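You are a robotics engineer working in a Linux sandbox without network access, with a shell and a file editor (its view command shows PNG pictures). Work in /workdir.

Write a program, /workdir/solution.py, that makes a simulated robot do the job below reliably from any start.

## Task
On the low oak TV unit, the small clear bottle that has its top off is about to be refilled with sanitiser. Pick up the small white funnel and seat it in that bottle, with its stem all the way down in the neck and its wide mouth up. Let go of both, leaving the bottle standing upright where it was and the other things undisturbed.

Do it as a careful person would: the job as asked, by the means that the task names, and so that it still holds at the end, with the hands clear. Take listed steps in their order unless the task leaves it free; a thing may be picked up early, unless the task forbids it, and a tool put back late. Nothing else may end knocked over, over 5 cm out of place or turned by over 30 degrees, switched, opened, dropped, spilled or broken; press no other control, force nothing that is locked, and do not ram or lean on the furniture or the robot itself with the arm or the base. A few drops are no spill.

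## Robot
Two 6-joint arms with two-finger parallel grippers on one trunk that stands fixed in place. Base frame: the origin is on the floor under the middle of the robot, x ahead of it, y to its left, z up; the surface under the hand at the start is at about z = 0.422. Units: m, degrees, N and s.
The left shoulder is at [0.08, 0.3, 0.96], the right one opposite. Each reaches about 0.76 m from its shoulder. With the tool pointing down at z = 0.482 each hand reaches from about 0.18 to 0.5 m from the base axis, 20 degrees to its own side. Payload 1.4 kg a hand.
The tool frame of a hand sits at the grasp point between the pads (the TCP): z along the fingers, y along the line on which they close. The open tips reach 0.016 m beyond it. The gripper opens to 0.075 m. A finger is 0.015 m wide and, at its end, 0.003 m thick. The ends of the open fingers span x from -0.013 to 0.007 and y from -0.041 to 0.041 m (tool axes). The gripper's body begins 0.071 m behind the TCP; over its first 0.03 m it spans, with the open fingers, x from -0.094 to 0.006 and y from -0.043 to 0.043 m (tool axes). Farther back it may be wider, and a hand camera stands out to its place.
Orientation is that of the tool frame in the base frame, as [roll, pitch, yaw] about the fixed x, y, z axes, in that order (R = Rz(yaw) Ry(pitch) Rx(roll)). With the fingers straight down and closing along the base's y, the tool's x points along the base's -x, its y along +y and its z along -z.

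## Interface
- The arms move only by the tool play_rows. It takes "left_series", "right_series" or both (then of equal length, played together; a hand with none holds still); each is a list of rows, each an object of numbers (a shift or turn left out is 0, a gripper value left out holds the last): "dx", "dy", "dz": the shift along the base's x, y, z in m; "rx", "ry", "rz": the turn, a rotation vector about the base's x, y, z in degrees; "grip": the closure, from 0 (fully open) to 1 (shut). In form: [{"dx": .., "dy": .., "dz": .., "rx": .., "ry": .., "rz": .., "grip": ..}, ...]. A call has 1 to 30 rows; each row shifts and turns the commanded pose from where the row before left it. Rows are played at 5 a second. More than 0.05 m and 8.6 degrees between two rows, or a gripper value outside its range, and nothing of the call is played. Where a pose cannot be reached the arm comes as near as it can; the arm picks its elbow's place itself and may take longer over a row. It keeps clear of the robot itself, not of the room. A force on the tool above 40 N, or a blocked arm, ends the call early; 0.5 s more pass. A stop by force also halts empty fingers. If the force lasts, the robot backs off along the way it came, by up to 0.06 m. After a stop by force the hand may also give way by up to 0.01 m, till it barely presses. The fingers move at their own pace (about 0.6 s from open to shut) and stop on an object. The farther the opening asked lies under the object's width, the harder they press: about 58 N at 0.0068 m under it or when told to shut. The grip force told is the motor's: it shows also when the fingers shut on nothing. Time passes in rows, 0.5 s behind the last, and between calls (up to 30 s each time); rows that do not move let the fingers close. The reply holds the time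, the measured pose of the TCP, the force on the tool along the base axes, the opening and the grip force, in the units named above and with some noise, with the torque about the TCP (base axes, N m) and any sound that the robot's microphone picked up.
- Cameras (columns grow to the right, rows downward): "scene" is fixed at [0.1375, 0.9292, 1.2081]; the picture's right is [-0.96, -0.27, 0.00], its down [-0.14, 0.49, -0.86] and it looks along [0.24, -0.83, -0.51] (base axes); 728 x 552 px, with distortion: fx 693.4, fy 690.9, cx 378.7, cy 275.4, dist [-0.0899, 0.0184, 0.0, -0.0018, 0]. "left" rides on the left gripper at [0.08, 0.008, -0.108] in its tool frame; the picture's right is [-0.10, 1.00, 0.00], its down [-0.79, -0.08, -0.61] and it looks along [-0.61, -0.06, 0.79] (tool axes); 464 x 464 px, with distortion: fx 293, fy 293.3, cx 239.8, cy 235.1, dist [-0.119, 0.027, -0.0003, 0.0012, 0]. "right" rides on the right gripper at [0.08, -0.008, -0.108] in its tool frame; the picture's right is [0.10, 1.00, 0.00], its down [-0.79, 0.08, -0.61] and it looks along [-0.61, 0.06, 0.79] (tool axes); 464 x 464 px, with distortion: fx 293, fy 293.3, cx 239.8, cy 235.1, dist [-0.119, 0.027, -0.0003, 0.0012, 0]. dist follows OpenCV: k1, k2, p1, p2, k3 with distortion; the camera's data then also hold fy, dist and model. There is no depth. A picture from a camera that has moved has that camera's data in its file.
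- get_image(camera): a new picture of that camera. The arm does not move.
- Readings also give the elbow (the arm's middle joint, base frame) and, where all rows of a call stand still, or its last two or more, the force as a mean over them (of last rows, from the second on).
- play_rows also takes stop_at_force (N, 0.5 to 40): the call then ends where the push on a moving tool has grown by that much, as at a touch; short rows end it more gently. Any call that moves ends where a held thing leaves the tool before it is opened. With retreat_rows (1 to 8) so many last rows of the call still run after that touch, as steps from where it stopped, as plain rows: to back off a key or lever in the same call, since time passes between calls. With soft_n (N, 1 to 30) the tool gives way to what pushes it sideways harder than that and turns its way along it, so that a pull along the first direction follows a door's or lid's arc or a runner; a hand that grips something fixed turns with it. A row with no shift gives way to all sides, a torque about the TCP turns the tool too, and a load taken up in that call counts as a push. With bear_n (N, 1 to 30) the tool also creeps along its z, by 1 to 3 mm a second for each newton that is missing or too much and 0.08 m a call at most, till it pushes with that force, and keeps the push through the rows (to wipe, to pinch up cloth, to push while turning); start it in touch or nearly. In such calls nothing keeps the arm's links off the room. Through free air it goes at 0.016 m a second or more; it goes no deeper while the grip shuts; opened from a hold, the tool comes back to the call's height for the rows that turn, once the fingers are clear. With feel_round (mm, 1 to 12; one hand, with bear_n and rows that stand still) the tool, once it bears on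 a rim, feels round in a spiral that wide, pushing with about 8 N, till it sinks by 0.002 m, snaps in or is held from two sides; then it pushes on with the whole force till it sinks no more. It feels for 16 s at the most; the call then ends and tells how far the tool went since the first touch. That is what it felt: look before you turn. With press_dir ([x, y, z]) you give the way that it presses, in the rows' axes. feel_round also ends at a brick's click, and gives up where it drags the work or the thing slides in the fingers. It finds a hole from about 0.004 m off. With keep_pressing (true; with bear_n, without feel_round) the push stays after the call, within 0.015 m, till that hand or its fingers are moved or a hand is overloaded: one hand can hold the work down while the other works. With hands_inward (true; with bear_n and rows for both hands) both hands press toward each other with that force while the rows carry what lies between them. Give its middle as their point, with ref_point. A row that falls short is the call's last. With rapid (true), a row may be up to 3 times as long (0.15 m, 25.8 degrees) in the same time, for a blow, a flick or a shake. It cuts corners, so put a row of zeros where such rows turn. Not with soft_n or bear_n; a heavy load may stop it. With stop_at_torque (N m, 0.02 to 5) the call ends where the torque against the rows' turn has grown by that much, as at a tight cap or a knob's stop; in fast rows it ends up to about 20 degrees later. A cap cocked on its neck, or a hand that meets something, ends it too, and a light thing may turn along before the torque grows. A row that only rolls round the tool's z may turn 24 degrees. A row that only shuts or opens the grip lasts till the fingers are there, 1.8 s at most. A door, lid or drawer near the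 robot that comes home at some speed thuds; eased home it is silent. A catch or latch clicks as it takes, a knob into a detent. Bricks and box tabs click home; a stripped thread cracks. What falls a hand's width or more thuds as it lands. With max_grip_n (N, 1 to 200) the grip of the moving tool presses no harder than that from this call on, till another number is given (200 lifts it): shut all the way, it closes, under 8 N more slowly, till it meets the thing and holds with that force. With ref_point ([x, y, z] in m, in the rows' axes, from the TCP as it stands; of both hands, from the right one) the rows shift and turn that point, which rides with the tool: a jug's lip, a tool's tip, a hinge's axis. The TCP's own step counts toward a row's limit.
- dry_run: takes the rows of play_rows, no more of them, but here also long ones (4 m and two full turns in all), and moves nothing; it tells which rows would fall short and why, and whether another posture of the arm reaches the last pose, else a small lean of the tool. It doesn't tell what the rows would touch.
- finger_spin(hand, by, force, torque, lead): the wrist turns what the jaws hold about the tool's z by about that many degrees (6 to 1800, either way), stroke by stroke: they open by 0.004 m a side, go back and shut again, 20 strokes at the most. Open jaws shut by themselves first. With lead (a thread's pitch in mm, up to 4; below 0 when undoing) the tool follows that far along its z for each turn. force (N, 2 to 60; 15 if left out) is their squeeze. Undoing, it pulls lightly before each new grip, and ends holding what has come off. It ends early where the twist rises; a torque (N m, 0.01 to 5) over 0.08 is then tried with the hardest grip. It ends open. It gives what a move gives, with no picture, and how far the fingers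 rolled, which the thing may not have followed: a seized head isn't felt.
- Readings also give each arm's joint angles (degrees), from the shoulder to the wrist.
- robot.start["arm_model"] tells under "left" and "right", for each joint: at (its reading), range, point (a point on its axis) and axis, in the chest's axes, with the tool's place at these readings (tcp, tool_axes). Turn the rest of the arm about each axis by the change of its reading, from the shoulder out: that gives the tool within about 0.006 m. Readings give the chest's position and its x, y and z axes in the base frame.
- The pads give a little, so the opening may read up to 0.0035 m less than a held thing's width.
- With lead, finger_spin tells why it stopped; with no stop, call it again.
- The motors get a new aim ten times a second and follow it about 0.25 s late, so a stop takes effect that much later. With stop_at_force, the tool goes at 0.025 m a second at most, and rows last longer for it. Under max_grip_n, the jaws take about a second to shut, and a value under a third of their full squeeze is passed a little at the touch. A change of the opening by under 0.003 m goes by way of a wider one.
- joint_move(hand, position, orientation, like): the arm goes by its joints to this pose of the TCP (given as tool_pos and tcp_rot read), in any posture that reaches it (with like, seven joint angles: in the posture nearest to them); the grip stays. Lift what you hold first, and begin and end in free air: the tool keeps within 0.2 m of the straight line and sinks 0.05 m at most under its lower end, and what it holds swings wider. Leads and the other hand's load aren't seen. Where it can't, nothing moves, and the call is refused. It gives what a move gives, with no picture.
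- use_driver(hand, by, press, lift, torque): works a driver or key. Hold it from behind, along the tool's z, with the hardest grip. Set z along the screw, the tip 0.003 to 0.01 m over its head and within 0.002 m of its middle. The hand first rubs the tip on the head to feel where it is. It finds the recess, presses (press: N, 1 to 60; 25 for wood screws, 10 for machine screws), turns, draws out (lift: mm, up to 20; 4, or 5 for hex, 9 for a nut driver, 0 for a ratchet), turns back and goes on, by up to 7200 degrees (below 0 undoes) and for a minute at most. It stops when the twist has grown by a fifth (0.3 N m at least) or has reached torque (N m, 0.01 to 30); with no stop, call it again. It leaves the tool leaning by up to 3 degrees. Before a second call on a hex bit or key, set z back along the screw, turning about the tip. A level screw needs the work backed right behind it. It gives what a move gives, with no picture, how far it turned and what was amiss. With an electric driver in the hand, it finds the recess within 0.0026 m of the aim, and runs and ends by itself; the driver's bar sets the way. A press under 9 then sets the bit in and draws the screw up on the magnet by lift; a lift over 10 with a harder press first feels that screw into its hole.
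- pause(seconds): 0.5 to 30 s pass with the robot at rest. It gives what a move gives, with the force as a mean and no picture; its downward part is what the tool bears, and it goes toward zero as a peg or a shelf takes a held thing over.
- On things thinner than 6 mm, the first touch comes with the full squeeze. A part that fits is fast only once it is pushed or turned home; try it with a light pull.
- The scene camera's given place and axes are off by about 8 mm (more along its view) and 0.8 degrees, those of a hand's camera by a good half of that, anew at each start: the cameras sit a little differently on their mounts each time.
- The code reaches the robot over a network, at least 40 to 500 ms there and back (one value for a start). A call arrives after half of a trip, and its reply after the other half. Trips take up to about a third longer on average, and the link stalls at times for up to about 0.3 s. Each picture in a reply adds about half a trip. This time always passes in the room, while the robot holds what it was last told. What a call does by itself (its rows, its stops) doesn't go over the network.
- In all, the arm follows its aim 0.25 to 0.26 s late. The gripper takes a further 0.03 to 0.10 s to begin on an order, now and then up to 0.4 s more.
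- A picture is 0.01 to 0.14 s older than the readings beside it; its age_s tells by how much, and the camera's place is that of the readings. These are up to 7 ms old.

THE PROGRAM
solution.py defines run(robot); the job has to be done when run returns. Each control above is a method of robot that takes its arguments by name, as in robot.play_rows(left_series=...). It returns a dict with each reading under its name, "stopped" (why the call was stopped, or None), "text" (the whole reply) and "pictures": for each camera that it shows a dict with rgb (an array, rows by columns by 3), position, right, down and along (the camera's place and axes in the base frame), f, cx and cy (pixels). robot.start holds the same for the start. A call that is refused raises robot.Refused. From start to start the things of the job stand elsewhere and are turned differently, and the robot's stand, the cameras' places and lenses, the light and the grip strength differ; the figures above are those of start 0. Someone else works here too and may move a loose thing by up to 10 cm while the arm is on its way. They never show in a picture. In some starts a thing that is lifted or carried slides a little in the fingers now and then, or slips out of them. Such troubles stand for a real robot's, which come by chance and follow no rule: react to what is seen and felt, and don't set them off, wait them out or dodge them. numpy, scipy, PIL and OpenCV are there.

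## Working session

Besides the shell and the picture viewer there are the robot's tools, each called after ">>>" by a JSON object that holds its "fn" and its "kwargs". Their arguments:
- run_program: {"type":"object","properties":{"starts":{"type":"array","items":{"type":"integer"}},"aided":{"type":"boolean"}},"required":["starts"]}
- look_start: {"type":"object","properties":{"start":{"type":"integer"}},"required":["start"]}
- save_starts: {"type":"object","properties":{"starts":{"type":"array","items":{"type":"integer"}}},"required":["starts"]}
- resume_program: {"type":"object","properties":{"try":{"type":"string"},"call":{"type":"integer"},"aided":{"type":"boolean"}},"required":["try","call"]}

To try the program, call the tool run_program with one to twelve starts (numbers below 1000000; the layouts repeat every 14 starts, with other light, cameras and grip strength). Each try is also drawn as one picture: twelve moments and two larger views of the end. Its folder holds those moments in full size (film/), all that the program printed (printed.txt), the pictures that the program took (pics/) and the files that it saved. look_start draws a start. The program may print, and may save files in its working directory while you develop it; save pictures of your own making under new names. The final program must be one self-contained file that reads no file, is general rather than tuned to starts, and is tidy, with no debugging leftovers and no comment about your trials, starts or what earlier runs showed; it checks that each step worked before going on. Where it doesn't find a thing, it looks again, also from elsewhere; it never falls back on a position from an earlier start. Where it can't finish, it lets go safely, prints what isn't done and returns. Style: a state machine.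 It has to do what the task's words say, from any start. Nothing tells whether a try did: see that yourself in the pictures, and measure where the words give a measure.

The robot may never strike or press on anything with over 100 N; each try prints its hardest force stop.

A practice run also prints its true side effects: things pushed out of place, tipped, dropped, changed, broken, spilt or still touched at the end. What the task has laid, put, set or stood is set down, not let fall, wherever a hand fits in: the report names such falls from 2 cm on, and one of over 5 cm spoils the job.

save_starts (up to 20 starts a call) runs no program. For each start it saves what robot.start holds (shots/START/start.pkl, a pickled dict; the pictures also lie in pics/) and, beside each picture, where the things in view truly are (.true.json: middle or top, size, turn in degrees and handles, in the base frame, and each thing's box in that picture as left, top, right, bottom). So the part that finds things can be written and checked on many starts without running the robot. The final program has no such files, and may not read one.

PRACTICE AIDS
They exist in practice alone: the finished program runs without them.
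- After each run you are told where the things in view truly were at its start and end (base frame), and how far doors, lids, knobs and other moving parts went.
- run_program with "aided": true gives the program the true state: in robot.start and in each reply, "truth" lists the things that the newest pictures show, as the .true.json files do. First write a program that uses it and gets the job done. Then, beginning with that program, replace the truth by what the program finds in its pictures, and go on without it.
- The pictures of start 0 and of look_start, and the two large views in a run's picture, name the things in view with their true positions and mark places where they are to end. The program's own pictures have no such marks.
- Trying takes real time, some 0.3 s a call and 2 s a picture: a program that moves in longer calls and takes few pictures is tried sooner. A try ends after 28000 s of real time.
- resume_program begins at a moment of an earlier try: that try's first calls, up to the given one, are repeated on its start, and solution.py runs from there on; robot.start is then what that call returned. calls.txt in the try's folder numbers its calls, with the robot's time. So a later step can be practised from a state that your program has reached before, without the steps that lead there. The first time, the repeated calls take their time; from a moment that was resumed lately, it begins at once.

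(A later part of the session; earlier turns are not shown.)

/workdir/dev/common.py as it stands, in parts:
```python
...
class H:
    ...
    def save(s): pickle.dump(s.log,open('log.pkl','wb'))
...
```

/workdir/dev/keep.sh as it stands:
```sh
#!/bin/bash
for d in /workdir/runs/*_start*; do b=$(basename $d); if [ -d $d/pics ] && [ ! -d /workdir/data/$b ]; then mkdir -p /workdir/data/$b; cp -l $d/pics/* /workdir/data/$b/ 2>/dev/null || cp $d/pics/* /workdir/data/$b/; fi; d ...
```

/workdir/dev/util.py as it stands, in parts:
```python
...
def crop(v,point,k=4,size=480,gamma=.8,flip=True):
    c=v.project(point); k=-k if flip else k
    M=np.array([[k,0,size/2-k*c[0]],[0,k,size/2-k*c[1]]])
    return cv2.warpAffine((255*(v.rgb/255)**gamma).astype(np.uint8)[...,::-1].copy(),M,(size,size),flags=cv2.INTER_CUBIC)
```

>>> {"fn": "run_program", "kwargs": {"starts": [136,137,138,139,140,141,142,143,144,145,146,147]}}

```text
start 136: the program ran to its end; ended at 264 s after 86 calls; force stops 0; side effects: none; picture: runs/058_start136/film.png
truly, at the start (base frame, m): small funnel middle [0.545, 0.07, 0.445], turned 173.0 degrees; small white-topped spray bottle middle [0.452, -0.163, 0.467], turned 140.0 degrees; large black pump head middle [0.409, -0.229, 0.654], slid to -0.0 (shut 0.0, open 0.014); large black pump top middle [0.405, -0.234, 0.531], turned 165.0 degrees; large black-topped pump bottle middle [0.405, -0.234, 0.52], turned 165.0 degrees; small pink pump middle [0.565, -0.075, 0.533], slid to -0.0 (shut 0.0, open 0.006); pink pump top middle [0.561, -0.072, 0.474], turned -41.0 degrees; small pink-topped lotion bottle middle [0.561, -0.072, 0.467], turned -41.0 degrees; pink spray button middle [0.623, -0.014, 0.533], slid to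 -0.0 (shut 0.0, open 0.005); clear spray cover middle [0.623, -0.014, 0.529], turned -35.0 degrees; pink spray top middle [0.623, -0.014, 0.475], turned -35.0 degrees; small pink-topped spray bottle middle [0.623, -0.014, 0.467], turned -35.0 degrees
truly, at the end (base frame, m): small funnel middle [0.452, -0.163, 0.515], turned 51.0 degrees; small white-topped spray bottle middle [0.452, -0.163, 0.467], turned 140.0 degrees; large black pump head middle [0.409, -0.229, 0.654], slid to -0.0 (shut 0.0, open 0.014); large black pump top middle [0.405, -0.234, 0.531], turned 165.0 degrees; large black-topped pump bottle middle [0.405, -0.234, 0.52], turned 165.0 degrees; small pink pump middle [0.565, -0.075, 0.533], slid to -0.0 (shut 0.0, open 0.006)
truly, parts that move: large black pump head slides from 0 (shut) to 14 (open) mm: -0 at the start, -0 to -0 on the way, -0 at the end; small pink pump slides from 0 (shut) to 6 (open) mm: -0 at the start, -0 to -0 on the way, -0 at the end; pink spray button slides from 0 (shut) to 5 (open) mm: -0 at the start, -0 to -0 on the way, -0 at the end; white spray button slides from 0 (shut) to 5 (open) mm: -0 at the start, -0 to -0 on the way, -0 at the end
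Done: the funnel is seated in the bottle.

start 137: the program ran to its end; ended at 180 s after 70 calls; force stops 0; side effects: none; picture: runs/058_start137/film.png
truly, at the start (base frame, m): small funnel middle [0.426, 0.028, 0.445], turned -70.0 degrees; small white-topped spray bottle middle [0.626, -0.129, 0.467], turned -176.0 degrees; large black pump head middle [0.409, -0.158, 0.654], slid to -0.0 (shut 0.0, open 0.014); large black pump top middle [0.405, -0.163, 0.531], turned 165.0 degrees; large black-topped pump bottle middle [0.405, -0.163, 0.52], turned 165.0 degrees; small pink pump middle [0.565, -0.005, 0.533], slid to -0.0 (shut 0.0, open 0.006); pink spray button middle [0.623, 0.057, 0.533], slid to -0.0 (shut 0.0, open 0.005); clear spray cover middle [0.623, 0.057, 0.529], turned -35.0 degrees; pink pump top middle [0.561, -0.001, 0.474], turned -41.0 degrees; pink spray top middle [0.623, 0.057, 0.475], turned -35.0 degrees; small pink-topped lotion bottle middle [0.561, -0.001, 0.467], turned -41.0 degrees; small pink-topped spray bottle middle [0.623, 0.057, 0.467], turned -35.0 degrees
truly, at the end (base frame, m): small funnel middle [0.626, -0.129, 0.515], turned -118.0 degrees; small white-topped spray bottle middle [0.626, -0.129, 0.467], turned -176.0 degrees; large black pump head middle [0.409, -0.158, 0.654], slid to -0.0 (shut 0.0, open 0.014); large black pump top middle [0.405, -0.163, 0.531], turned 165.0 degrees; large black-topped pump bottle middle [0.405, -0.163, 0.52], turned 165.0 degrees
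truly, parts that move: large black pump head slides from 0 (shut) to 14 (open) mm: -0 at the start, -0 to -0 on the way, -0 at the end; small pink pump slides from 0 (shut) to 6 (open) mm: -0 at the start, -0 to -0 on the way, -0 at the end; pink spray button slides from 0 (shut) to 5 (open) mm: -0 at the start, -0 to -0 on the way, -0 at the end; white spray button slides from 0 (shut) to 5 (open) mm: -0 at the start, -0 to -0 on the way, -0 at the end
Done: the funnel is seated in the bottle.

start 138: the program ran to its end; ended at 113 s after 56 calls; force stops 0; side effects: none; picture: runs/058_start138/film.png
truly, at the start (base frame, m): small funnel middle [0.412, 0.025, 0.445], turned 106.0 degrees; small white-topped spray bottle middle [0.33, -0.032, 0.467], turned -47.0 degrees; large black pump head middle [0.373, -0.193, 0.654], slid to -0.0 (shut 0.0, open 0.014); large black pump top middle [0.37, -0.199, 0.531], turned 165.0 degrees; large black-topped pump bottle middle [0.37, -0.199, 0.52], turned 165.0 degrees; small pink pump middle [0.529, -0.04, 0.533], slid to -0.0 (shut 0.0, open 0.006); pink pump top middle [0.525, -0.037, 0.474], turned -41.0 degrees; pink spray button middle [0.587, 0.022, 0.533], slid to -0.0 (shut 0.0, open 0.005); clear spray cover middle [0.587, 0.022, 0.529], turned -35.0 degrees; pink spray top middle [0.587, 0.022, 0.475], turned -35.0 degrees; small pink-topped lotion bottle middle [0.525, -0.037, 0.467], turned -41.0 degrees; small pink-topped spray bottle middle [0.587, 0.022, 0.467], turned -35.0 degrees
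truly, at the end (base frame, m): small funnel middle [0.33, -0.032, 0.515], turned 149.0 degrees; small white-topped spray bottle middle [0.33, -0.032, 0.467], turned -47.0 degrees; large black pump head middle [0.373, -0.193, 0.654], slid to -0.0 (shut 0.0, open 0.014); large black pump top middle [0.37, -0.199, 0.531], turned 165.0 degrees; large black-topped pump bottle middle [0.37, -0.199, 0.52], turned 165.0 degrees; small pink pump middle [0.529, -0.04, 0.533], slid to -0.0 (shut 0.0, open 0.006)
truly, parts that move: large black pump head slides from 0 (shut) to 14 (open) mm: -0 at the start, -0 to -0 on the way, -0 at the end; small pink pump slides from 0 (shut) to 6 (open) mm: -0 at the start, -0 to -0 on the way, -0 at the end; pink spray button slides from 0 (shut) to 5 (open) mm: -0 at the start, -0 to -0 on the way, -0 at the end; white spray button slides from 0 (shut) to 5 (open) mm: -0 at the start, -0 to -0 on the way, -0 at the end
Done: the funnel is seated in the bottle.

start 139: the program ran to its end; ended at 414 s after 153 calls; force stops 0; side effects: none; picture: runs/058_start139/film.png
truly, at the start (base frame, m): small funnel middle [0.504, 0.022, 0.445], turned 142.0 degrees; small white-topped spray bottle middle [0.639, -0.097, 0.467], turned -24.0 degrees; large black pump head middle [0.444, -0.193, 0.654], slid to -0.0 (shut 0.0, open 0.014); large black pump top middle [0.441, -0.199, 0.531], turned 165.0 degrees; large black-topped pump bottle middle [0.441, -0.199, 0.52], turned 165.0 degrees; small pink pump middle [0.6, -0.04, 0.533], slid to -0.0 (shut 0.0, open 0.006); pink pump top middle [0.596, -0.037, 0.474], turned -41.0 degrees; pink spray button middle [0.658, 0.022, 0.533], slid to -0.0 (shut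 0.0, open 0.005); clear spray cover middle [0.658, 0.022, 0.529], turned -35.0 degrees; small pink-topped lotion bottle middle [0.596, -0.037, 0.467], turned -41.0 degrees; pink spray top middle [0.658, 0.022, 0.475], turned -35.0 degrees; small pink-topped spray bottle middle [0.658, 0.022, 0.467], turned -35.0 degrees
truly, at the end (base frame, m): small funnel middle [0.639, -0.097, 0.515], turned -128.0 degrees; small white-topped spray bottle middle [0.639, -0.097, 0.467], turned -25.0 degrees; large black pump head middle [0.444, -0.193, 0.654], slid to -0.0 (shut 0.0, open 0.014); large black pump top middle [0.441, -0.199, 0.531], turned 165.0 degrees; large black-topped pump bottle middle [0.441, -0.199, 0.52], turned 165.0 degrees
truly, parts that move: large black pump head slides from 0 (shut) to 14 (open) mm: -0 at the start, -0 to -0 on the way, -0 at the end; small pink pump slides from 0 (shut) to 6 (open) mm: -0 at the start, -0 to -0 on the way, -0 at the end; pink spray button slides from 0 (shut) to 5 (open) mm: -0 at the start, -0 to -0 on the way, -0 at the end; white spray button slides from 0 (shut) to 5 (open) mm: -0 at the start, -0 to -0 on the way, -0 at the end
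Done: the funnel is seated in the bottle.

start 140: the program ran to its end; ended at 342 s after 136 calls; force stops 0; side effects: none; picture: runs/058_start140/film.png
truly, at the start (base frame, m): small funnel middle [0.536, 0.137, 0.445], turned -7.0 degrees; small white-topped spray bottle middle [0.486, -0.017, 0.467], turned -60.0 degrees; large black pump head middle [0.409, -0.158, 0.654], slid to -0.0 (shut 0.0, open 0.014); large black pump top middle [0.405, -0.163, 0.531], turned 165.0 degrees; large black-topped pump bottle middle [0.405, -0.163, 0.52], turned 165.0 degrees; small pink pump middle [0.565, -0.005, 0.533], slid to -0.0 (shut 0.0, open 0.006); pink pump top middle [0.561, -0.001, 0.474], turned -41.0 degrees; small pink-topped lotion bottle middle [0.561, -0.001, 0.467], turned -41.0 degrees; pink spray button middle [0.623, 0.057, 0.533], slid to -0.0 (shut 0.0, open 0.005); clear spray cover middle [0.623, 0.057, 0.529], turned -35.0 degrees; pink spray top middle [0.623, 0.057, 0.475], turned -35.0 degrees; small pink-topped spray bottle middle [0.623, 0.057, 0.467], turned -35.0 degrees
truly, at the end (base frame, m): small funnel middle [0.486, -0.017, 0.515], turned 51.0 degrees; small white-topped spray bottle middle [0.487, -0.017, 0.467], turned -60.0 degrees; large black pump head middle [0.409, -0.158, 0.654], slid to -0.0 (shut 0.0, open 0.014); large black pump top middle [0.405, -0.163, 0.531], turned 165.0 degrees; large black-topped pump bottle middle [0.405, -0.163, 0.52], turned 165.0 degrees
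truly, parts that move: large black pump head slides from 0 (shut) to 14 (open) mm: -0 at the start, -0 to -0 on the way, -0 at the end; small pink pump slides from 0 (shut) to 6 (open) mm: -0 at the start, -0 to -0 on the way, -0 at the end; pink spray button slides from 0 (shut) to 5 (open) mm: -0 at the start, -0 to -0 on the way, -0 at the end; white spray button slides from 0 (shut) to 5 (open) mm: -0 at the start, -0 to -0 on the way, -0 at the end
Done: the funnel is seated in the bottle.

start 141: the program ran to its end; ended at 153 s after 58 calls; force stops 0; side effects: none; picture: runs/058_start141/film.png
truly, at the start (base frame, m): small funnel middle [0.474, 0.052, 0.445], turned 33.0 degrees; small white-topped spray bottle middle [0.354, -0.067, 0.467], turned 18.0 degrees; large black pump head middle [0.409, -0.158, 0.654], slid to -0.0 (shut 0.0, open 0.014); large black pump top middle [0.405, -0.163, 0.531], turned 165.0 degrees; large black-topped pump bottle middle [0.405, -0.163, 0.52], turned 165.0 degrees; small pink pump middle [0.565, -0.005, 0.533], slid to -0.0 (shut 0.0, open 0.006); pink pump top middle [0.561, -0.001, 0.474], turned -41.0 degrees; small pink-topped lotion bottle middle [0.561, -0.001, 0.467], turned -41.0 degrees; pink spray button middle [0.623, 0.057, 0.533], slid to -0.0 (shut 0.0, open 0.005); clear spray cover middle [0.623, 0.057, 0.529], turned -35.0 degrees; pink spray top middle [0.623, 0.057, 0.475], turned -35.0 degrees; small pink-topped spray bottle middle [0.623, 0.057, 0.467], turned -35.0 degrees
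truly, at the end (base frame, m): small funnel middle [0.354, -0.067, 0.515], turned 7.0 degrees; small white-topped spray bottle middle [0.354, -0.067, 0.467], turned 17.0 degrees; large black pump head middle [0.409, -0.158, 0.654], slid to -0.0 (shut 0.0, open 0.014); large black pump top middle [0.405, -0.163, 0.531], turned 165.0 degrees; large black-topped pump bottle middle [0.405, -0.163, 0.52], turned 165.0 degrees
truly, parts that move: large black pump head slides from 0 (shut) to 14 (open) mm: -0 at the start, -0 to -0 on the way, -0 at the end; small pink pump slides from 0 (shut) to 6 (open) mm: -0 at the start, -0 to -0 on the way, -0 at the end; pink spray button slides from 0 (shut) to 5 (open) mm: -0 at the start, -0 to -0 on the way, -0 at the end; white spray button slides from 0 (shut) to 5 (open) mm: -0 at the start, -0 to -0 on the way, -0 at the end
Done: the funnel is seated in the bottle.

start 142: the program ran to its end; ended at 429 s after 162 calls; force stops 0; side effects: none; picture: runs/058_start142/film.png
truly, at the start (base frame, m): small funnel middle [0.53, 0.112, 0.445], turned 147.0 degrees; small white-topped spray bottle middle [0.621, -0.085, 0.467], turned 98.0 degrees; large black pump head middle [0.409, -0.158, 0.654], slid to -0.0 (shut 0.0, open 0.014); large black pump top middle [0.405, -0.163, 0.531], turned 165.0 degrees; large black-topped pump bottle middle [0.405, -0.163, 0.52], turned 165.0 degrees; small pink pump middle [0.565, -0.005, 0.533], slid to -0.0 (shut 0.0, open 0.006); pink pump top middle [0.561, -0.001, 0.474], turned -41.0 degrees; pink spray button middle [0.623, 0.057, 0.533], slid to -0.0 (shut 0.0, open 0.005); clear spray cover middle [0.623, 0.057, 0.529], turned -35.0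 degrees; pink spray top middle [0.623, 0.057, 0.475], turned -35.0 degrees; small pink-topped lotion bottle middle [0.561, -0.001, 0.467], turned -41.0 degrees; small pink-topped spray bottle middle [0.623, 0.057, 0.467], turned -35.0 degrees
truly, at the end (base frame, m): small funnel middle [0.621, -0.084, 0.515], turned -114.0 degrees; small white-topped spray bottle middle [0.621, -0.085, 0.467], turned 98.0 degrees; large black pump head middle [0.409, -0.158, 0.654], slid to -0.0 (shut 0.0, open 0.014); large black pump top middle [0.405, -0.163, 0.531], turned 165.0 degrees; large black-topped pump bottle middle [0.405, -0.163, 0.52], turned 165.0 degrees
truly, parts that move: large black pump head slides from 0 (shut) to 14 (open) mm: -0 at the start, -0 to -0 on the way, -0 at the end; small pink pump slides from 0 (shut) to 6 (open) mm: -0 at the start, -0 to -0 on the way, -0 at the end; pink spray button slides from 0 (shut) to 5 (open) mm: -0 at the start, -0 to -0 on the way, -0 at the end; white spray button slides from 0 (shut) to 5 (open) mm: -0 at the start, -0 to -0 on the way, -0 at the end
Done: the funnel is seated in the bottle.

start 143: the program ran to its end; ended at 232 s after 76 calls; force stops 0; side effects: none; picture: runs/058_start143/film.png
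truly, at the start (base frame, m): small funnel middle [0.511, -0.025, 0.445], turned -47.0 degrees; small white-topped spray bottle middle [0.435, 0.063, 0.467], turned -90.0 degrees; large black pump head middle [0.409, -0.158, 0.654], slid to -0.0 (shut 0.0, open 0.014); large black pump top middle [0.405, -0.163, 0.531], turned 165.0 degrees; large black-topped pump bottle middle [0.405, -0.163, 0.52], turned 165.0 degrees; small pink pump middle [0.565, -0.005, 0.533], slid to -0.0 (shut 0.0, open 0.006); pink pump top middle [0.561, -0.001, 0.474], turned -41.0 degrees; small pink-topped lotion bottle middle [0.561, -0.001, 0.467], turned -41.0 degrees; pink spray button middle [0.623, 0.057, 0.533], slid to -0.0 (shut 0.0, open 0.005); clear spray cover middle [0.623, 0.057, 0.529], turned -35.0 degrees; pink spray top middle [0.623, 0.057, 0.475], turned -35.0 degrees; small pink-topped spray bottle middle [0.623, 0.057, 0.467], turned -35.0 degrees
truly, at the end (base frame, m): small funnel middle [0.436, 0.063, 0.515], turned -8.0 degrees; small white-topped spray bottle middle [0.436, 0.063, 0.467], turned -90.0 degrees; large black pump head middle [0.409, -0.158, 0.654], slid to -0.0 (shut 0.0, open 0.014); large black pump top middle [0.405, -0.163, 0.531], turned 165.0 degrees; large black-topped pump bottle middle [0.405, -0.163, 0.52], turned 165.0 degrees
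truly, parts that move: large black pump head slides from 0 (shut) to 14 (open) mm: -0 at the start, -0 to -0 on the way, -0 at the end; small pink pump slides from 0 (shut) to 6 (open) mm: -0 at the start, -0 to -0 on the way, -0 at the end; pink spray button slides from 0 (shut) to 5 (open) mm: -0 at the start, -0 to -0 on the way, -0 at the end; white spray button slides from 0 (shut) to 5 (open) mm: -0 at the start, -0 to -0 on the way, -0 at the end
Done: the funnel is seated in the bottle.

start 144: the program ran to its end; ended at 134 s after 71 calls; force stops 0; side effects: none; picture: runs/058_start144/film.png
truly, at the start (base frame, m): small funnel middle [0.589, 0.19, 0.445], turned -132.0 degrees; small white-topped spray bottle middle [0.453, -0.035, 0.467], turned -133.0 degrees; large black pump head middle [0.409, -0.158, 0.654], slid to -0.0 (shut 0.0, open 0.014); large black pump top middle [0.405, -0.163, 0.531], turned 165.0 degrees; large black-topped pump bottle middle [0.405, -0.163, 0.52], turned 165.0 degrees; small pink pump middle [0.565, -0.005, 0.533], slid to -0.0 (shut 0.0, open 0.006); pink pump top middle [0.561, -0.001, 0.474], turned -41.0 degrees; pink spray button middle [0.623, 0.057, 0.533], slid to -0.0 (shut 0.0, open 0.005); clear spray cover middle [0.623, 0.057, 0.529], turned -35.0 degrees; pink spray top middle [0.623, 0.057, 0.475], turned -35.0 degrees; small pink-topped lotion bottle middle [0.561, -0.001, 0.467], turned -41.0 degrees; small pink-topped spray bottle middle [0.623, 0.057, 0.467], turned -35.0 degrees
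truly, at the end (base frame, m): small funnel middle [0.453, -0.035, 0.515], turned 174.0 degrees; small white-topped spray bottle middle [0.452, -0.035, 0.467], turned -133.0 degrees; large black pump head middle [0.409, -0.158, 0.654], slid to -0.0 (shut 0.0, open 0.014); large black pump top middle [0.405, -0.163, 0.531], turned 165.0 degrees; large black-topped pump bottle middle [0.405, -0.163, 0.52], turned 165.0 degrees
truly, parts that move: large black pump head slides from 0 (shut) to 14 (open) mm: -0 at the start, -0 to -0 on the way, -0 at the end; small pink pump slides from 0 (shut) to 6 (open) mm: -0 at the start, -0 to -0 on the way, -0 at the end; pink spray button slides from 0 (shut) to 5 (open) mm: -0 at the start, -0 to -0 on the way, -0 at the end; white spray button slides from 0 (shut) to 5 (open) mm: -0 at the start, -0 to -0 on the way, -0 at the end
Done: the funnel is seated in the bottle.

start 145: the program ran to its end; ended at 176 s after 71 calls; force stops 0; side effects: none; picture: runs/058_start145/film.png
truly, at the start (base frame, m): small funnel middle [0.444, 0.035, 0.445], turned 91.0 degrees; small white-topped spray bottle middle [0.541, -0.094, 0.467], turned 49.0 degrees; large black pump head middle [0.373, -0.193, 0.654], slid to -0.0 (shut 0.0, open 0.014); large black pump top middle [0.37, -0.199, 0.531], turned 165.0 degrees; large black-topped pump bottle middle [0.37, -0.199, 0.52], turned 165.0 degrees; small pink pump middle [0.529, -0.04, 0.533], slid to -0.0 (shut 0.0, open 0.006); pink spray button middle [0.587, 0.022, 0.533], slid to -0.0 (shut 0.0, open 0.005); clear spray cover middle [0.587, 0.022, 0.529], turned -35.0 degrees; pink pump top middle [0.525, -0.037, 0.474], turned -41.0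 degrees; pink spray top middle [0.587, 0.022, 0.475], turned -35.0 degrees; small pink-topped lotion bottle middle [0.525, -0.037, 0.467], turned -41.0 degrees; small pink-topped spray bottle middle [0.587, 0.022, 0.467], turned -35.0 degrees
truly, at the end (base frame, m): small funnel middle [0.541, -0.094, 0.515], turned 148.0 degrees; small white-topped spray bottle middle [0.541, -0.094, 0.467], turned 49.0 degrees; large black pump head middle [0.373, -0.193, 0.654], slid to -0.0 (shut 0.0, open 0.014); large black pump top middle [0.37, -0.199, 0.531], turned 165.0 degrees; large black-topped pump bottle middle [0.37, -0.199, 0.52], turned 165.0 degrees; small pink pump middle [0.529, -0.04, 0.533], slid to -0.0 (shut 0.0, open 0.006)
truly, parts that move: large black pump head slides from 0 (shut) to 14 (open) mm: -0 at the start, -0 to -0 on the way, -0 at the end; small pink pump slides from 0 (shut) to 6 (open) mm: -0 at the start, -0 to -0 on the way, -0 at the end; pink spray button slides from 0 (shut) to 5 (open) mm: -0 at the start, -0 to -0 on the way, -0 at the end; white spray button slides from 0 (shut) to 5 (open) mm: -0 at the start, -0 to -0 on the way, -0 at the end
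Done: the funnel is seated in the bottle.

start 146: the program ran to its end; ended at 286 s after 114 calls; force stops 0; side effects: none; picture: runs/058_start146/film.png
truly, at the start (base frame, m): small funnel middle [0.473, 0.064, 0.445], turned 59.0 degrees; small white-topped spray bottle middle [0.414, -0.107, 0.467], turned -81.0 degrees; large black pump head middle [0.373, -0.193, 0.654], slid to -0.0 (shut 0.0, open 0.014); large black pump top middle [0.37, -0.199, 0.531], turned 165.0 degrees; large black-topped pump bottle middle [0.37, -0.199, 0.52], turned 165.0 degrees; small pink pump middle [0.529, -0.04, 0.533], slid to -0.0 (shut 0.0, open 0.006); pink spray button middle [0.587, 0.022, 0.533], slid to -0.0 (shut 0.0, open 0.005); clear spray cover middle [0.587, 0.022, 0.529], turned -35.0 degrees; pink pump top middle [0.525, -0.037, 0.474], turned -41.0 degrees; pink spray top middle [0.587, 0.022, 0.475], turned -35.0 degrees; small pink-topped lotion bottle middle [0.525, -0.037, 0.467], turned -41.0 degrees; small pink-topped spray bottle middle [0.587, 0.022, 0.467], turned -35.0 degrees; white spray button middle [0.69, 0.057, 0.432], slid to -0.0 (shut 0.0, open 0.005); clear spray cover middle [0.693, 0.054, 0.432], turned -135.0 degrees; white spray top middle [0.73, 0.015, 0.436], turned -135.0 degrees
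truly, at the end (base frame, m): small funnel middle [0.414, -0.107, 0.515], turned -6.0 degrees; small white-topped spray bottle middle [0.414, -0.107, 0.467], turned -81.0 degrees; large black pump head middle [0.373, -0.193, 0.654], slid to -0.0 (shut 0.0, open 0.014); large black pump top middle [0.37, -0.199, 0.531], turned 165.0 degrees; large black-topped pump bottle middle [0.37, -0.199, 0.52], turned 165.0 degrees; small pink pump middle [0.529, -0.04, 0.533], slid to -0.0 (shut 0.0, open 0.006)
truly, parts that move: large black pump head slides from 0 (shut) to 14 (open) mm: -0 at the start, -0 to -0 on the way, -0 at the end; small pink pump slides from 0 (shut) to 6 (open) mm: -0 at the start, -0 to -0 on the way, -0 at the end; pink spray button slides from 0 (shut) to 5 (open) mm: -0 at the start, -0 to -0 on the way, -0 at the end; white spray button slides from 0 (shut) to 5 (open) mm: -0 at the start, -0 to -0 on the way, -0 at the end
Done: the funnel is seated in the bottle.

start 147: the program ran to its end; ended at 135 s after 57 calls; force stops 0; side effects: none; picture: runs/058_start147/film.png
truly, at the start (base frame, m): small funnel middle [0.602, 0.188, 0.445], turned -130.0 degrees; small white-topped spray bottle middle [0.499, 0.015, 0.467], turned -10.0 degrees; large black pump head middle [0.409, -0.158, 0.654], slid to -0.0 (shut 0.0, open 0.014); large black pump top middle [0.405, -0.163, 0.531], turned 165.0 degrees; large black-topped pump bottle middle [0.405, -0.163, 0.52], turned 165.0 degrees; small pink pump middle [0.565, -0.005, 0.533], slid to -0.0 (shut 0.0, open 0.006); pink spray button middle [0.623, 0.057, 0.533], slid to -0.0 (shut 0.0, open 0.005); clear spray cover middle [0.623, 0.057, 0.529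], turned -35.0 degrees; pink spray top middle [0.623, 0.057, 0.475], turned -35.0 degrees; pink pump top middle [0.561, -0.001, 0.474], turned -41.0 degrees; small pink-topped spray bottle middle [0.623, 0.057, 0.467], turned -35.0 degrees; small pink-topped lotion bottle middle [0.561, -0.001, 0.467], turned -41.0 degrees
truly, at the end (base frame, m): small funnel middle [0.498, 0.015, 0.515], turned -138.0 degrees; small white-topped spray bottle middle [0.499, 0.015, 0.467], turned -10.0 degrees; large black pump head middle [0.409, -0.158, 0.654], slid to -0.0 (shut 0.0, open 0.014); large black pump top middle [0.405, -0.163, 0.531], turned 165.0 degrees; large black-topped pump bottle middle [0.405, -0.163, 0.52], turned 165.0 degrees
truly, parts that move: large black pump head slides from 0 (shut) to 14 (open) mm: -0 at the start, -0 to -0 on the way, -0 at the end; small pink pump slides from 0 (shut) to 6 (open) mm: -0 at the start, -0 to -0 on the way, -0 at the end; pink spray button slides from 0 (shut) to 5 (open) mm: -0 at the start, -0 to -0 on the way, -0 at the end; white spray button slides from 0 (shut) to 5 (open) mm: -0 at the start, -0 to -0 on the way, -0 at the end
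Done: the funnel is seated in the bottle.
```

```bash
cd /workdir; cat /tmp/cov7.txt; python3 - <<'E'
from PIL import Image
ims=[Image.open(f'runs/058_start{s}/film.png') for s in range(136,148)]
W,H=ims[0].size
out=Image.new('RGB',(4*480,3*200*1+0))
out=Image.new('RGB',(3*640,4*200))
for i,im in enumerate(ims):
    out.paste(im.crop((0,600,W,1000)).resize((640,200)),((i%3)*640,(i//3)*200))
out.save('/tmp/m.png')
E
ls runs/058_start139 runs/058_start139/film; bash dev/keep.sh 058 2>&1 | tail -1
```

```text
rake 0 [636. 125.] 261 near 69 pump 369 reach 602 wall 229 nopump inf
rake 0 [541.  53.] 330 near 58 pump 255 reach 540 wall 246 nopump inf
rake 0 [598. 113.] 356 near 61 pump 337 reach 570 wall 247 nopump inf
rake 2 [560.  60.] 298 near 61 pump 271 reach 555 wall 237 nopump inf
rake 2 [590. 109.] 298 near 62 pump 329 reach 563 wall 251 nopump inf
rake 2 [620. 132.] 342 near 75 pump 365 reach 584 wall 246 nopump inf
none 3 [558. -86.] 1 near 85 pump 172 reach 543 wall 135 nopump 10
none 3 [ 537. -124.] 171 near 125 pump 137 reach 508 wall 124 nopump 2
none 3 [535. -89.] 306 near 92 pump 149 reach 520 wall 150 nopump 7
none 3 [ 553. -115.] 58 near 114 pump 155 reach 526 wall 119 nopump 5
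tug 3 [ 551. -108.] 88 near 107 pump 156 reach 527 wall 125 nopump 7
none 3 [583. -87.] 336 near 89 pump 193 reach 564 wall 117 nopump inf
tug 3 [534. -92.] 82 near 94 pump 148 reach 518 wall 148 nopump 5
tug 3 [ 523. -113.] 311 near 119 pump 128 reach 499 wall 141 nopump 4
none 3 [611. -29.] 30 near 57 pump 246 reach 614 wall 138 nopump inf
rake 3 [530. -94.] 266 near 98 pump 143 reach 513 wall 149 nopump 4
rake 3 [564. -83.] 248 near 82 pump 178 reach 549 wall 133 nopump 3
rake 3 [560. -82.] 256 near 81 pump 175 reach 545 wall 137 nopump 4
tug 3 [ 511. -114.] 67 near 117 pump 117 reach 488 wall 149 nopump 2
tug 3 [ 554. -108.] 120 near 107 pump 159 reach 530 wall 123 nopump 7
rake 4 [617. 130.] 329 near 73 pump 361 reach 582 wall 246 nopump inf
none 4 [677. 174.] 314 near 129 pump 433 reach 630 wall 235 nopump inf
rake 4 [643. 163.] 295 near 108 pump 403 reach 598 wall 252 nopump inf
rake 4 [647. 218.] 350 near 163 pump 452 reach 593 wall 287 nopump inf
rake 4 [644. 156.] 350 near 102 pump 399 reach 601 wall 246 nopump inf
rake 4 [638. 157.] 3 near 101 pump 395 reach 595 wall 250 nopump inf
rake 4 [608. 117.] 309 near 62 pump 346 reach 578 wall 244 nopump inf
rake 4 [663. 174.] 76 near 123 pump 424 reach 616 wall 245 nopump inf
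rake 4 [597. 128.] 341 near 75 pump 348 reach 564 wall 259 nopump inf
none 4 [682. 173.] 4 near 130 pump 436 reach 635 wall 231 nopump inf
none 4 [650. 138.] 28 near 85 pump 388 reach 612 wall 229 nopump inf
none 4 [680. 149.] 175 near 108 pump 416 reach 638 wall 215 nopump inf
none 4 [679. 221.] 267 near 173 pump 472 reach 624 wall 267 nopump inf
none 4 [657. 129.] 332 near 80 pump 386 reach 621 wall 217 nopump inf
rake 4 [637. 133.] 255 near 77 pump 376 reach 600 wall 234 nopump inf
rake 4 [634. 135.] 14 near 79 pump 376 reach 598 wall 237 nopump inf
tug 7 [667. 224.] 145 near 173 pump 467 reach 612 wall 277 nopump inf
rake 7 [596. 126.] 22 near 74 pump 346 reach 564 wall 258 nopump inf
none 7 [670. 227.] 200 near 177 pump 472 reach 614 wall 278 nopump inf
none 7 [655. 137.] 130 near 86 pump 390 reach 617 wall 224 nopump inf
rake 7 [664. 176.] 255 near 126 pump 427 reach 616 wall 246 nopump inf
tug 7 [642. 142.] 237 near 87 pump 386 reach 603 wall 237 nopump inf
rake 7 [643. 242.] 307 near 186 pump 470 reach 586 wall 307 nopump inf
none 7 [683. 228.] 21 near 181 pump 479 reach 627 wall 269 nopump inf
none 7 [699. 195.] 12 near 158 pump 464 reach 648 wall 234 nopump inf
tug 7 [668. 235.] 213 near 184 pump 477 reach 611 wall 285 nopump inf
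tug 7 [667. 259.] 121 near 207 pump 497 reach 608 wall 303 nopump inf
rake 7 [618. 124.] 296 near 67 pump 357 reach 586 wall 241 nopump inf
none 7 [677. 173.] 171 near 127 pump 432 reach 630 wall 234 nopump inf
none 7 [691. 155.] 205 near 119 pump 428 reach 648 wall 212 nopump inf
none 7 [684. 134.] 278 near 99 pump 408 reach 646 wall 202 nopump inf
tug 7 [663. 244.] 219 near 191 pump 482 reach 606 wall 295 nopump inf
rake 7 [660. 132.] 221 near 84 pump 390 reach 624 wall 217 nopump inf
rake 7 [664. 200.] 92 near 149 pump 446 reach 612 wall 263 nopump inf
none 7 [682. 213.] 206 near 167 pump 467 reach 629 wall 259 nopump inf
none 7 [695. 191.] 328 near 152 pump 458 reach 644 wall 234 nopump inf
none 7 [680. 226.] 19 near 179 pump 477 reach 625 wall 270 nopump inf
tug 7 [666. 225.] 159 near 174 pump 468 reach 611 wall 279 nopump inf
none 7 [686. 196.] 81 near 152 pump 456 reach 635 wall 244 nopump inf
rake 7 [676. 190.] 99 near 144 pump 446 reach 626 wall 247 nopump inf
rake 8 [ 416. -110.] 258 near 100 pump 100 reach 403 wall 220 nopump 2
tug 9 [654. 166.] 129 near 74 pump 362 reach 609 wall 246 nopump inf
rake 9 [554.  94.] 310 near 74 pump 249 reach 535 wall 266 nopump inf
rake 9 [610. 130.] 357 near 62 pump 309 reach 576 wall 252 nopump inf
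rake 9 [641. 158.] 27 near 68 pump 349 reach 598 wall 250 nopump inf
rake 9 [651. 154.] 304 near 63 pump 352 reach 609 wall 240 nopump inf
rake 9 [581.  97.] 351 near 65 pump 264 reach 559 wall 249 nopump inf
rake 9 [623. 140.] 17 near 60 pump 324 reach 585 wall 250 nopump inf
rake 9 [621. 141.] 299 near 62 pump 324 reach 583 wall 252 nopump inf
rake 9 [653. 193.] 308 near 101 pump 385 reach 602 wall 266 nopump inf
rake 9 [642. 200.] 344 near 110 pump 385 reach 591 wall 279 nopump inf
rake 9 [654. 185.] 295 near 93 pump 378 reach 605 wall 260 nopump inf
rake 9 [639. 182.] 10 near 92 pump 368 reach 591 wall 268 nopump inf
rake 9 [645. 214.] 291 near 122 pump 398 reach 592 wall 286 nopump inf
rake 10 [605.  55.] 43 near 71 pump 351 reach 597 wall 252 nopump inf
rake 10 [620.  99.] 323 near 113 pump 396 reach 595 wall 272 nopump inf
rake 10 [608.  74.] 47 near 89 pump 369 reach 593 wall 263 nopump inf
none 10 [623.  43.] 163 near 57 pump 352 reach 619 wall 231 nopump inf
rake 10 [595.  39.] 47 near 59 pump 332 reach 596 wall 247 nopump inf
none 10 [624.  57.] 14 near 71 pump 364 reach 614 wall 240 nopump inf
none 10 [640.  73.] 148 near 88 pump 387 reach 623 wall 240 nopump inf
rake 10 [599.  95.] 333 near 112 pump 382 reach 577 wall 284 nopump inf
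none 10 [633.  51.] 200 near 66 pump 365 reach 625 wall 229 nopump inf
rake 10 [623.  80.] 246 near 94 pump 382 reach 604 wall 257 nopump inf
rake 10 [546.   5.] 3 near 78 pump 277 reach 568 wall 258 nopump inf
rake 10 [617. 131.] 346 near 145 pump 422 reach 583 wall 297 nopump inf
rake 13 [573.  48.] 290 near 88 pump 280 reach 571 wall 270 nopump inf
rake 13 [591.  67.] 287 near 82 pump 306 reach 580 wall 271 nopump inf
rake 13 [586.  63.] 30 near 84 pump 299 reach 577 wall 272 nopump inf
Counter({'grip': 331, 'rake': 50, 'none': 27, 'tug': 12})
runs/058_start139:
calls.txt
film
film.png
pics
printed.txt
solution.py

runs/058_start139/film:
00_0s.png
01_21s.png
02_62s.png
03_80s.png
04_101s.png
05_155s.png
06_176s.png
07_211s.png
08_259s.png
09_311s.png
10_366s.png
11_414s.png
```

View /workdir/runs/058_start139/film.png

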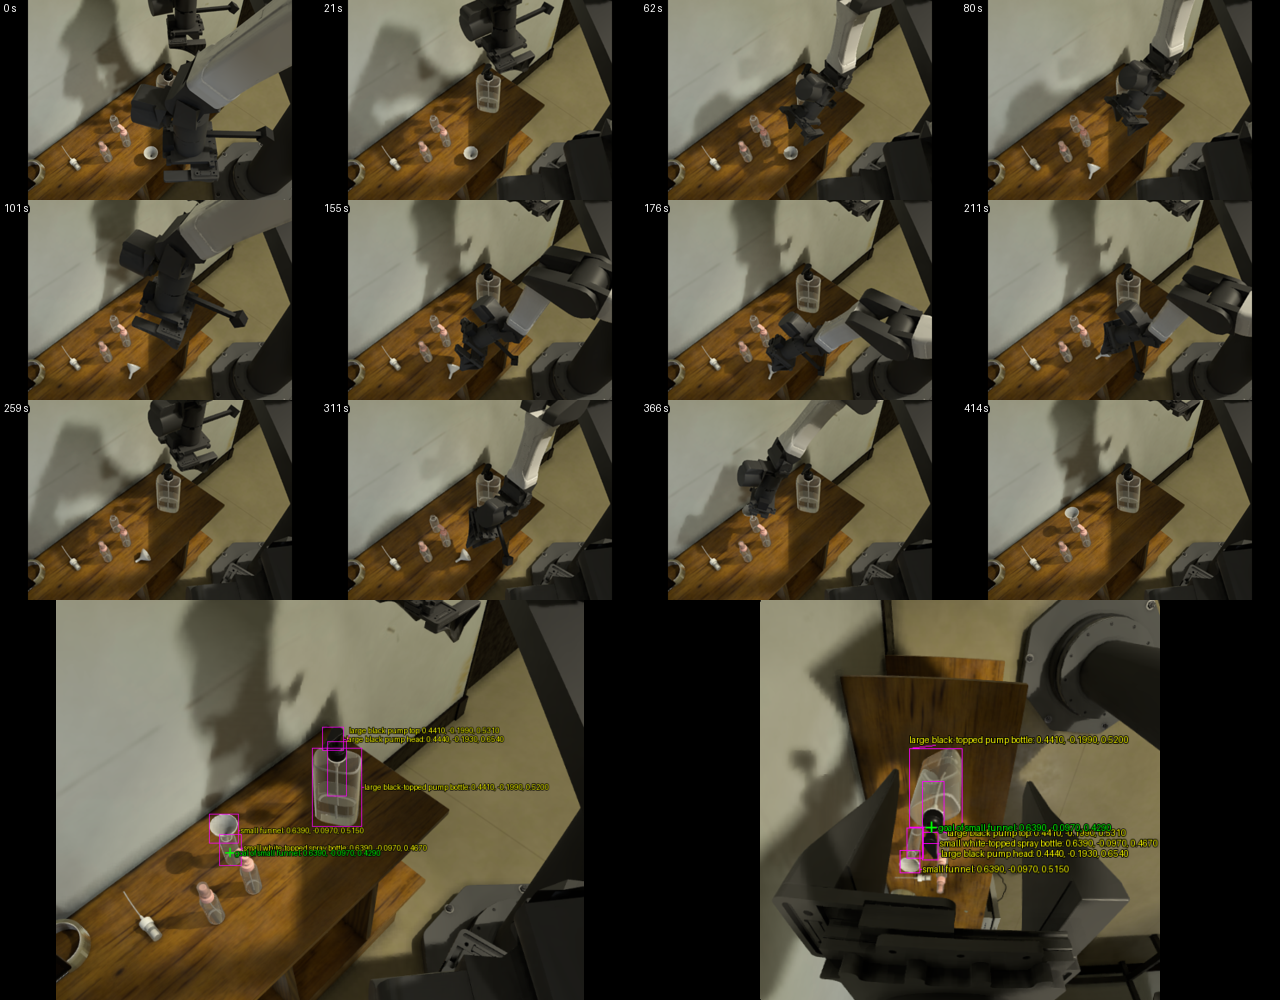

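```bash
cd /workdir; cat dev/sum.sh; for d in runs/04[0-9]_* runs/05[0-7]_*; do if [ -f $d/trace.txt ] && grep -q "^== rake\|^== tug" $d/trace.txt; then echo "$(basename $d) rakes $(grep -c '^== rake' $d/trace.txt) tugs $(grep -c '^== tug' $d/trace.txt) $(grep -o 'TF\[[^]]*\] t[0-9]*' $d/trace.txt | uniq | sed -n 2p) $(tail -1 $d/printed.txt | cut -c1-40)"; fi; done; echo; for d in runs/04[4-9]_* runs/05[0-8]_*; do if ! grep -q "^Done" $d/printed.txt; then echo "$(basename $d) $(tail -1 $d/printed.txt | cut -c1-100)"; fi; done; ls -d runs/04[4-9]_* runs/05[0-8]_* | cut -c6-8 | uniq -c
```

```text
#!/bin/bash
# one line of states per try
bash /workdir/dev/keep.sh
for d in /workdir/runs/$1_start*; do echo -n "$(basename $d): "; grep -E "^==|^  plan|Error|stopped|cpu|clear False|possible False" $d/trace.txt | sed -E "s/^== ([a-z_]+) call ([0-9]+).*/\1/; s/^  plan \('(.)[a-z]*', '(.)', '[^']*', '[^']*', (-?[0-9]+), '\[[^ ]* [^ ]* (...).*/(\1\2\3>\4)/; s/^  plan None/(none)/" | tr '\n' ' '; grep "^==" $d/trace.txt | tail -1 | grep -o "t=[0-9]*"; done
040_start114 rakes 3 tugs 0 TF[622, 143, 435] t67 Done: the funnel is seated in the bottle
041_start86 rakes 2 tugs 1 TF[629, 142, 435] t67 Done: the funnel is seated in the bottle
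042_start114 rakes 2 tugs 1 TF[622, 148, 435] t67 Done: the funnel is seated in the bottle
043_start86 rakes 1 tugs 1 TF[630, 164, 435] t67 Not done: the funnel is not seated in th
045_start37 rakes 5 tugs 1 TF[633, 227, 435] t67 Done: the funnel is seated in the bottle
051_start2012 rakes 0 tugs 1 TF[631, 109, 435] t67 Done: the funnel is seated in the bottle

044_start86 [0.45, 0.043, 0.445] 0
046_start134 Not done: the funnel is not seated in the bottle, as the open bottle was not found.
047_start134 small white-topped spray bottle [0.557, -0.05, 0.438] 90
052_start2020 Not done: the funnel is not seated in the bottle, as no hand can take it there.
052_start2023 Not done: the funnel is not seated in the bottle, as too many steps failed.
053_start2023 left hand would fall short: row 29 (row 29: the arm would meet the robot's body; short by 0.006 m an
055_start2023 Not done: the funnel is not seated in the bottle, as no hand can take it there.
057_start2033 Not done: the funnel is not seated in the bottle, as no hand can take it there.
      1 044
      1 045
     12 046
      1 047
      2 048
      1 049
      1 050
     12 051
     12 052
      1 053
      1 054
      1 055
      1 056
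     12 057
     12 058
```

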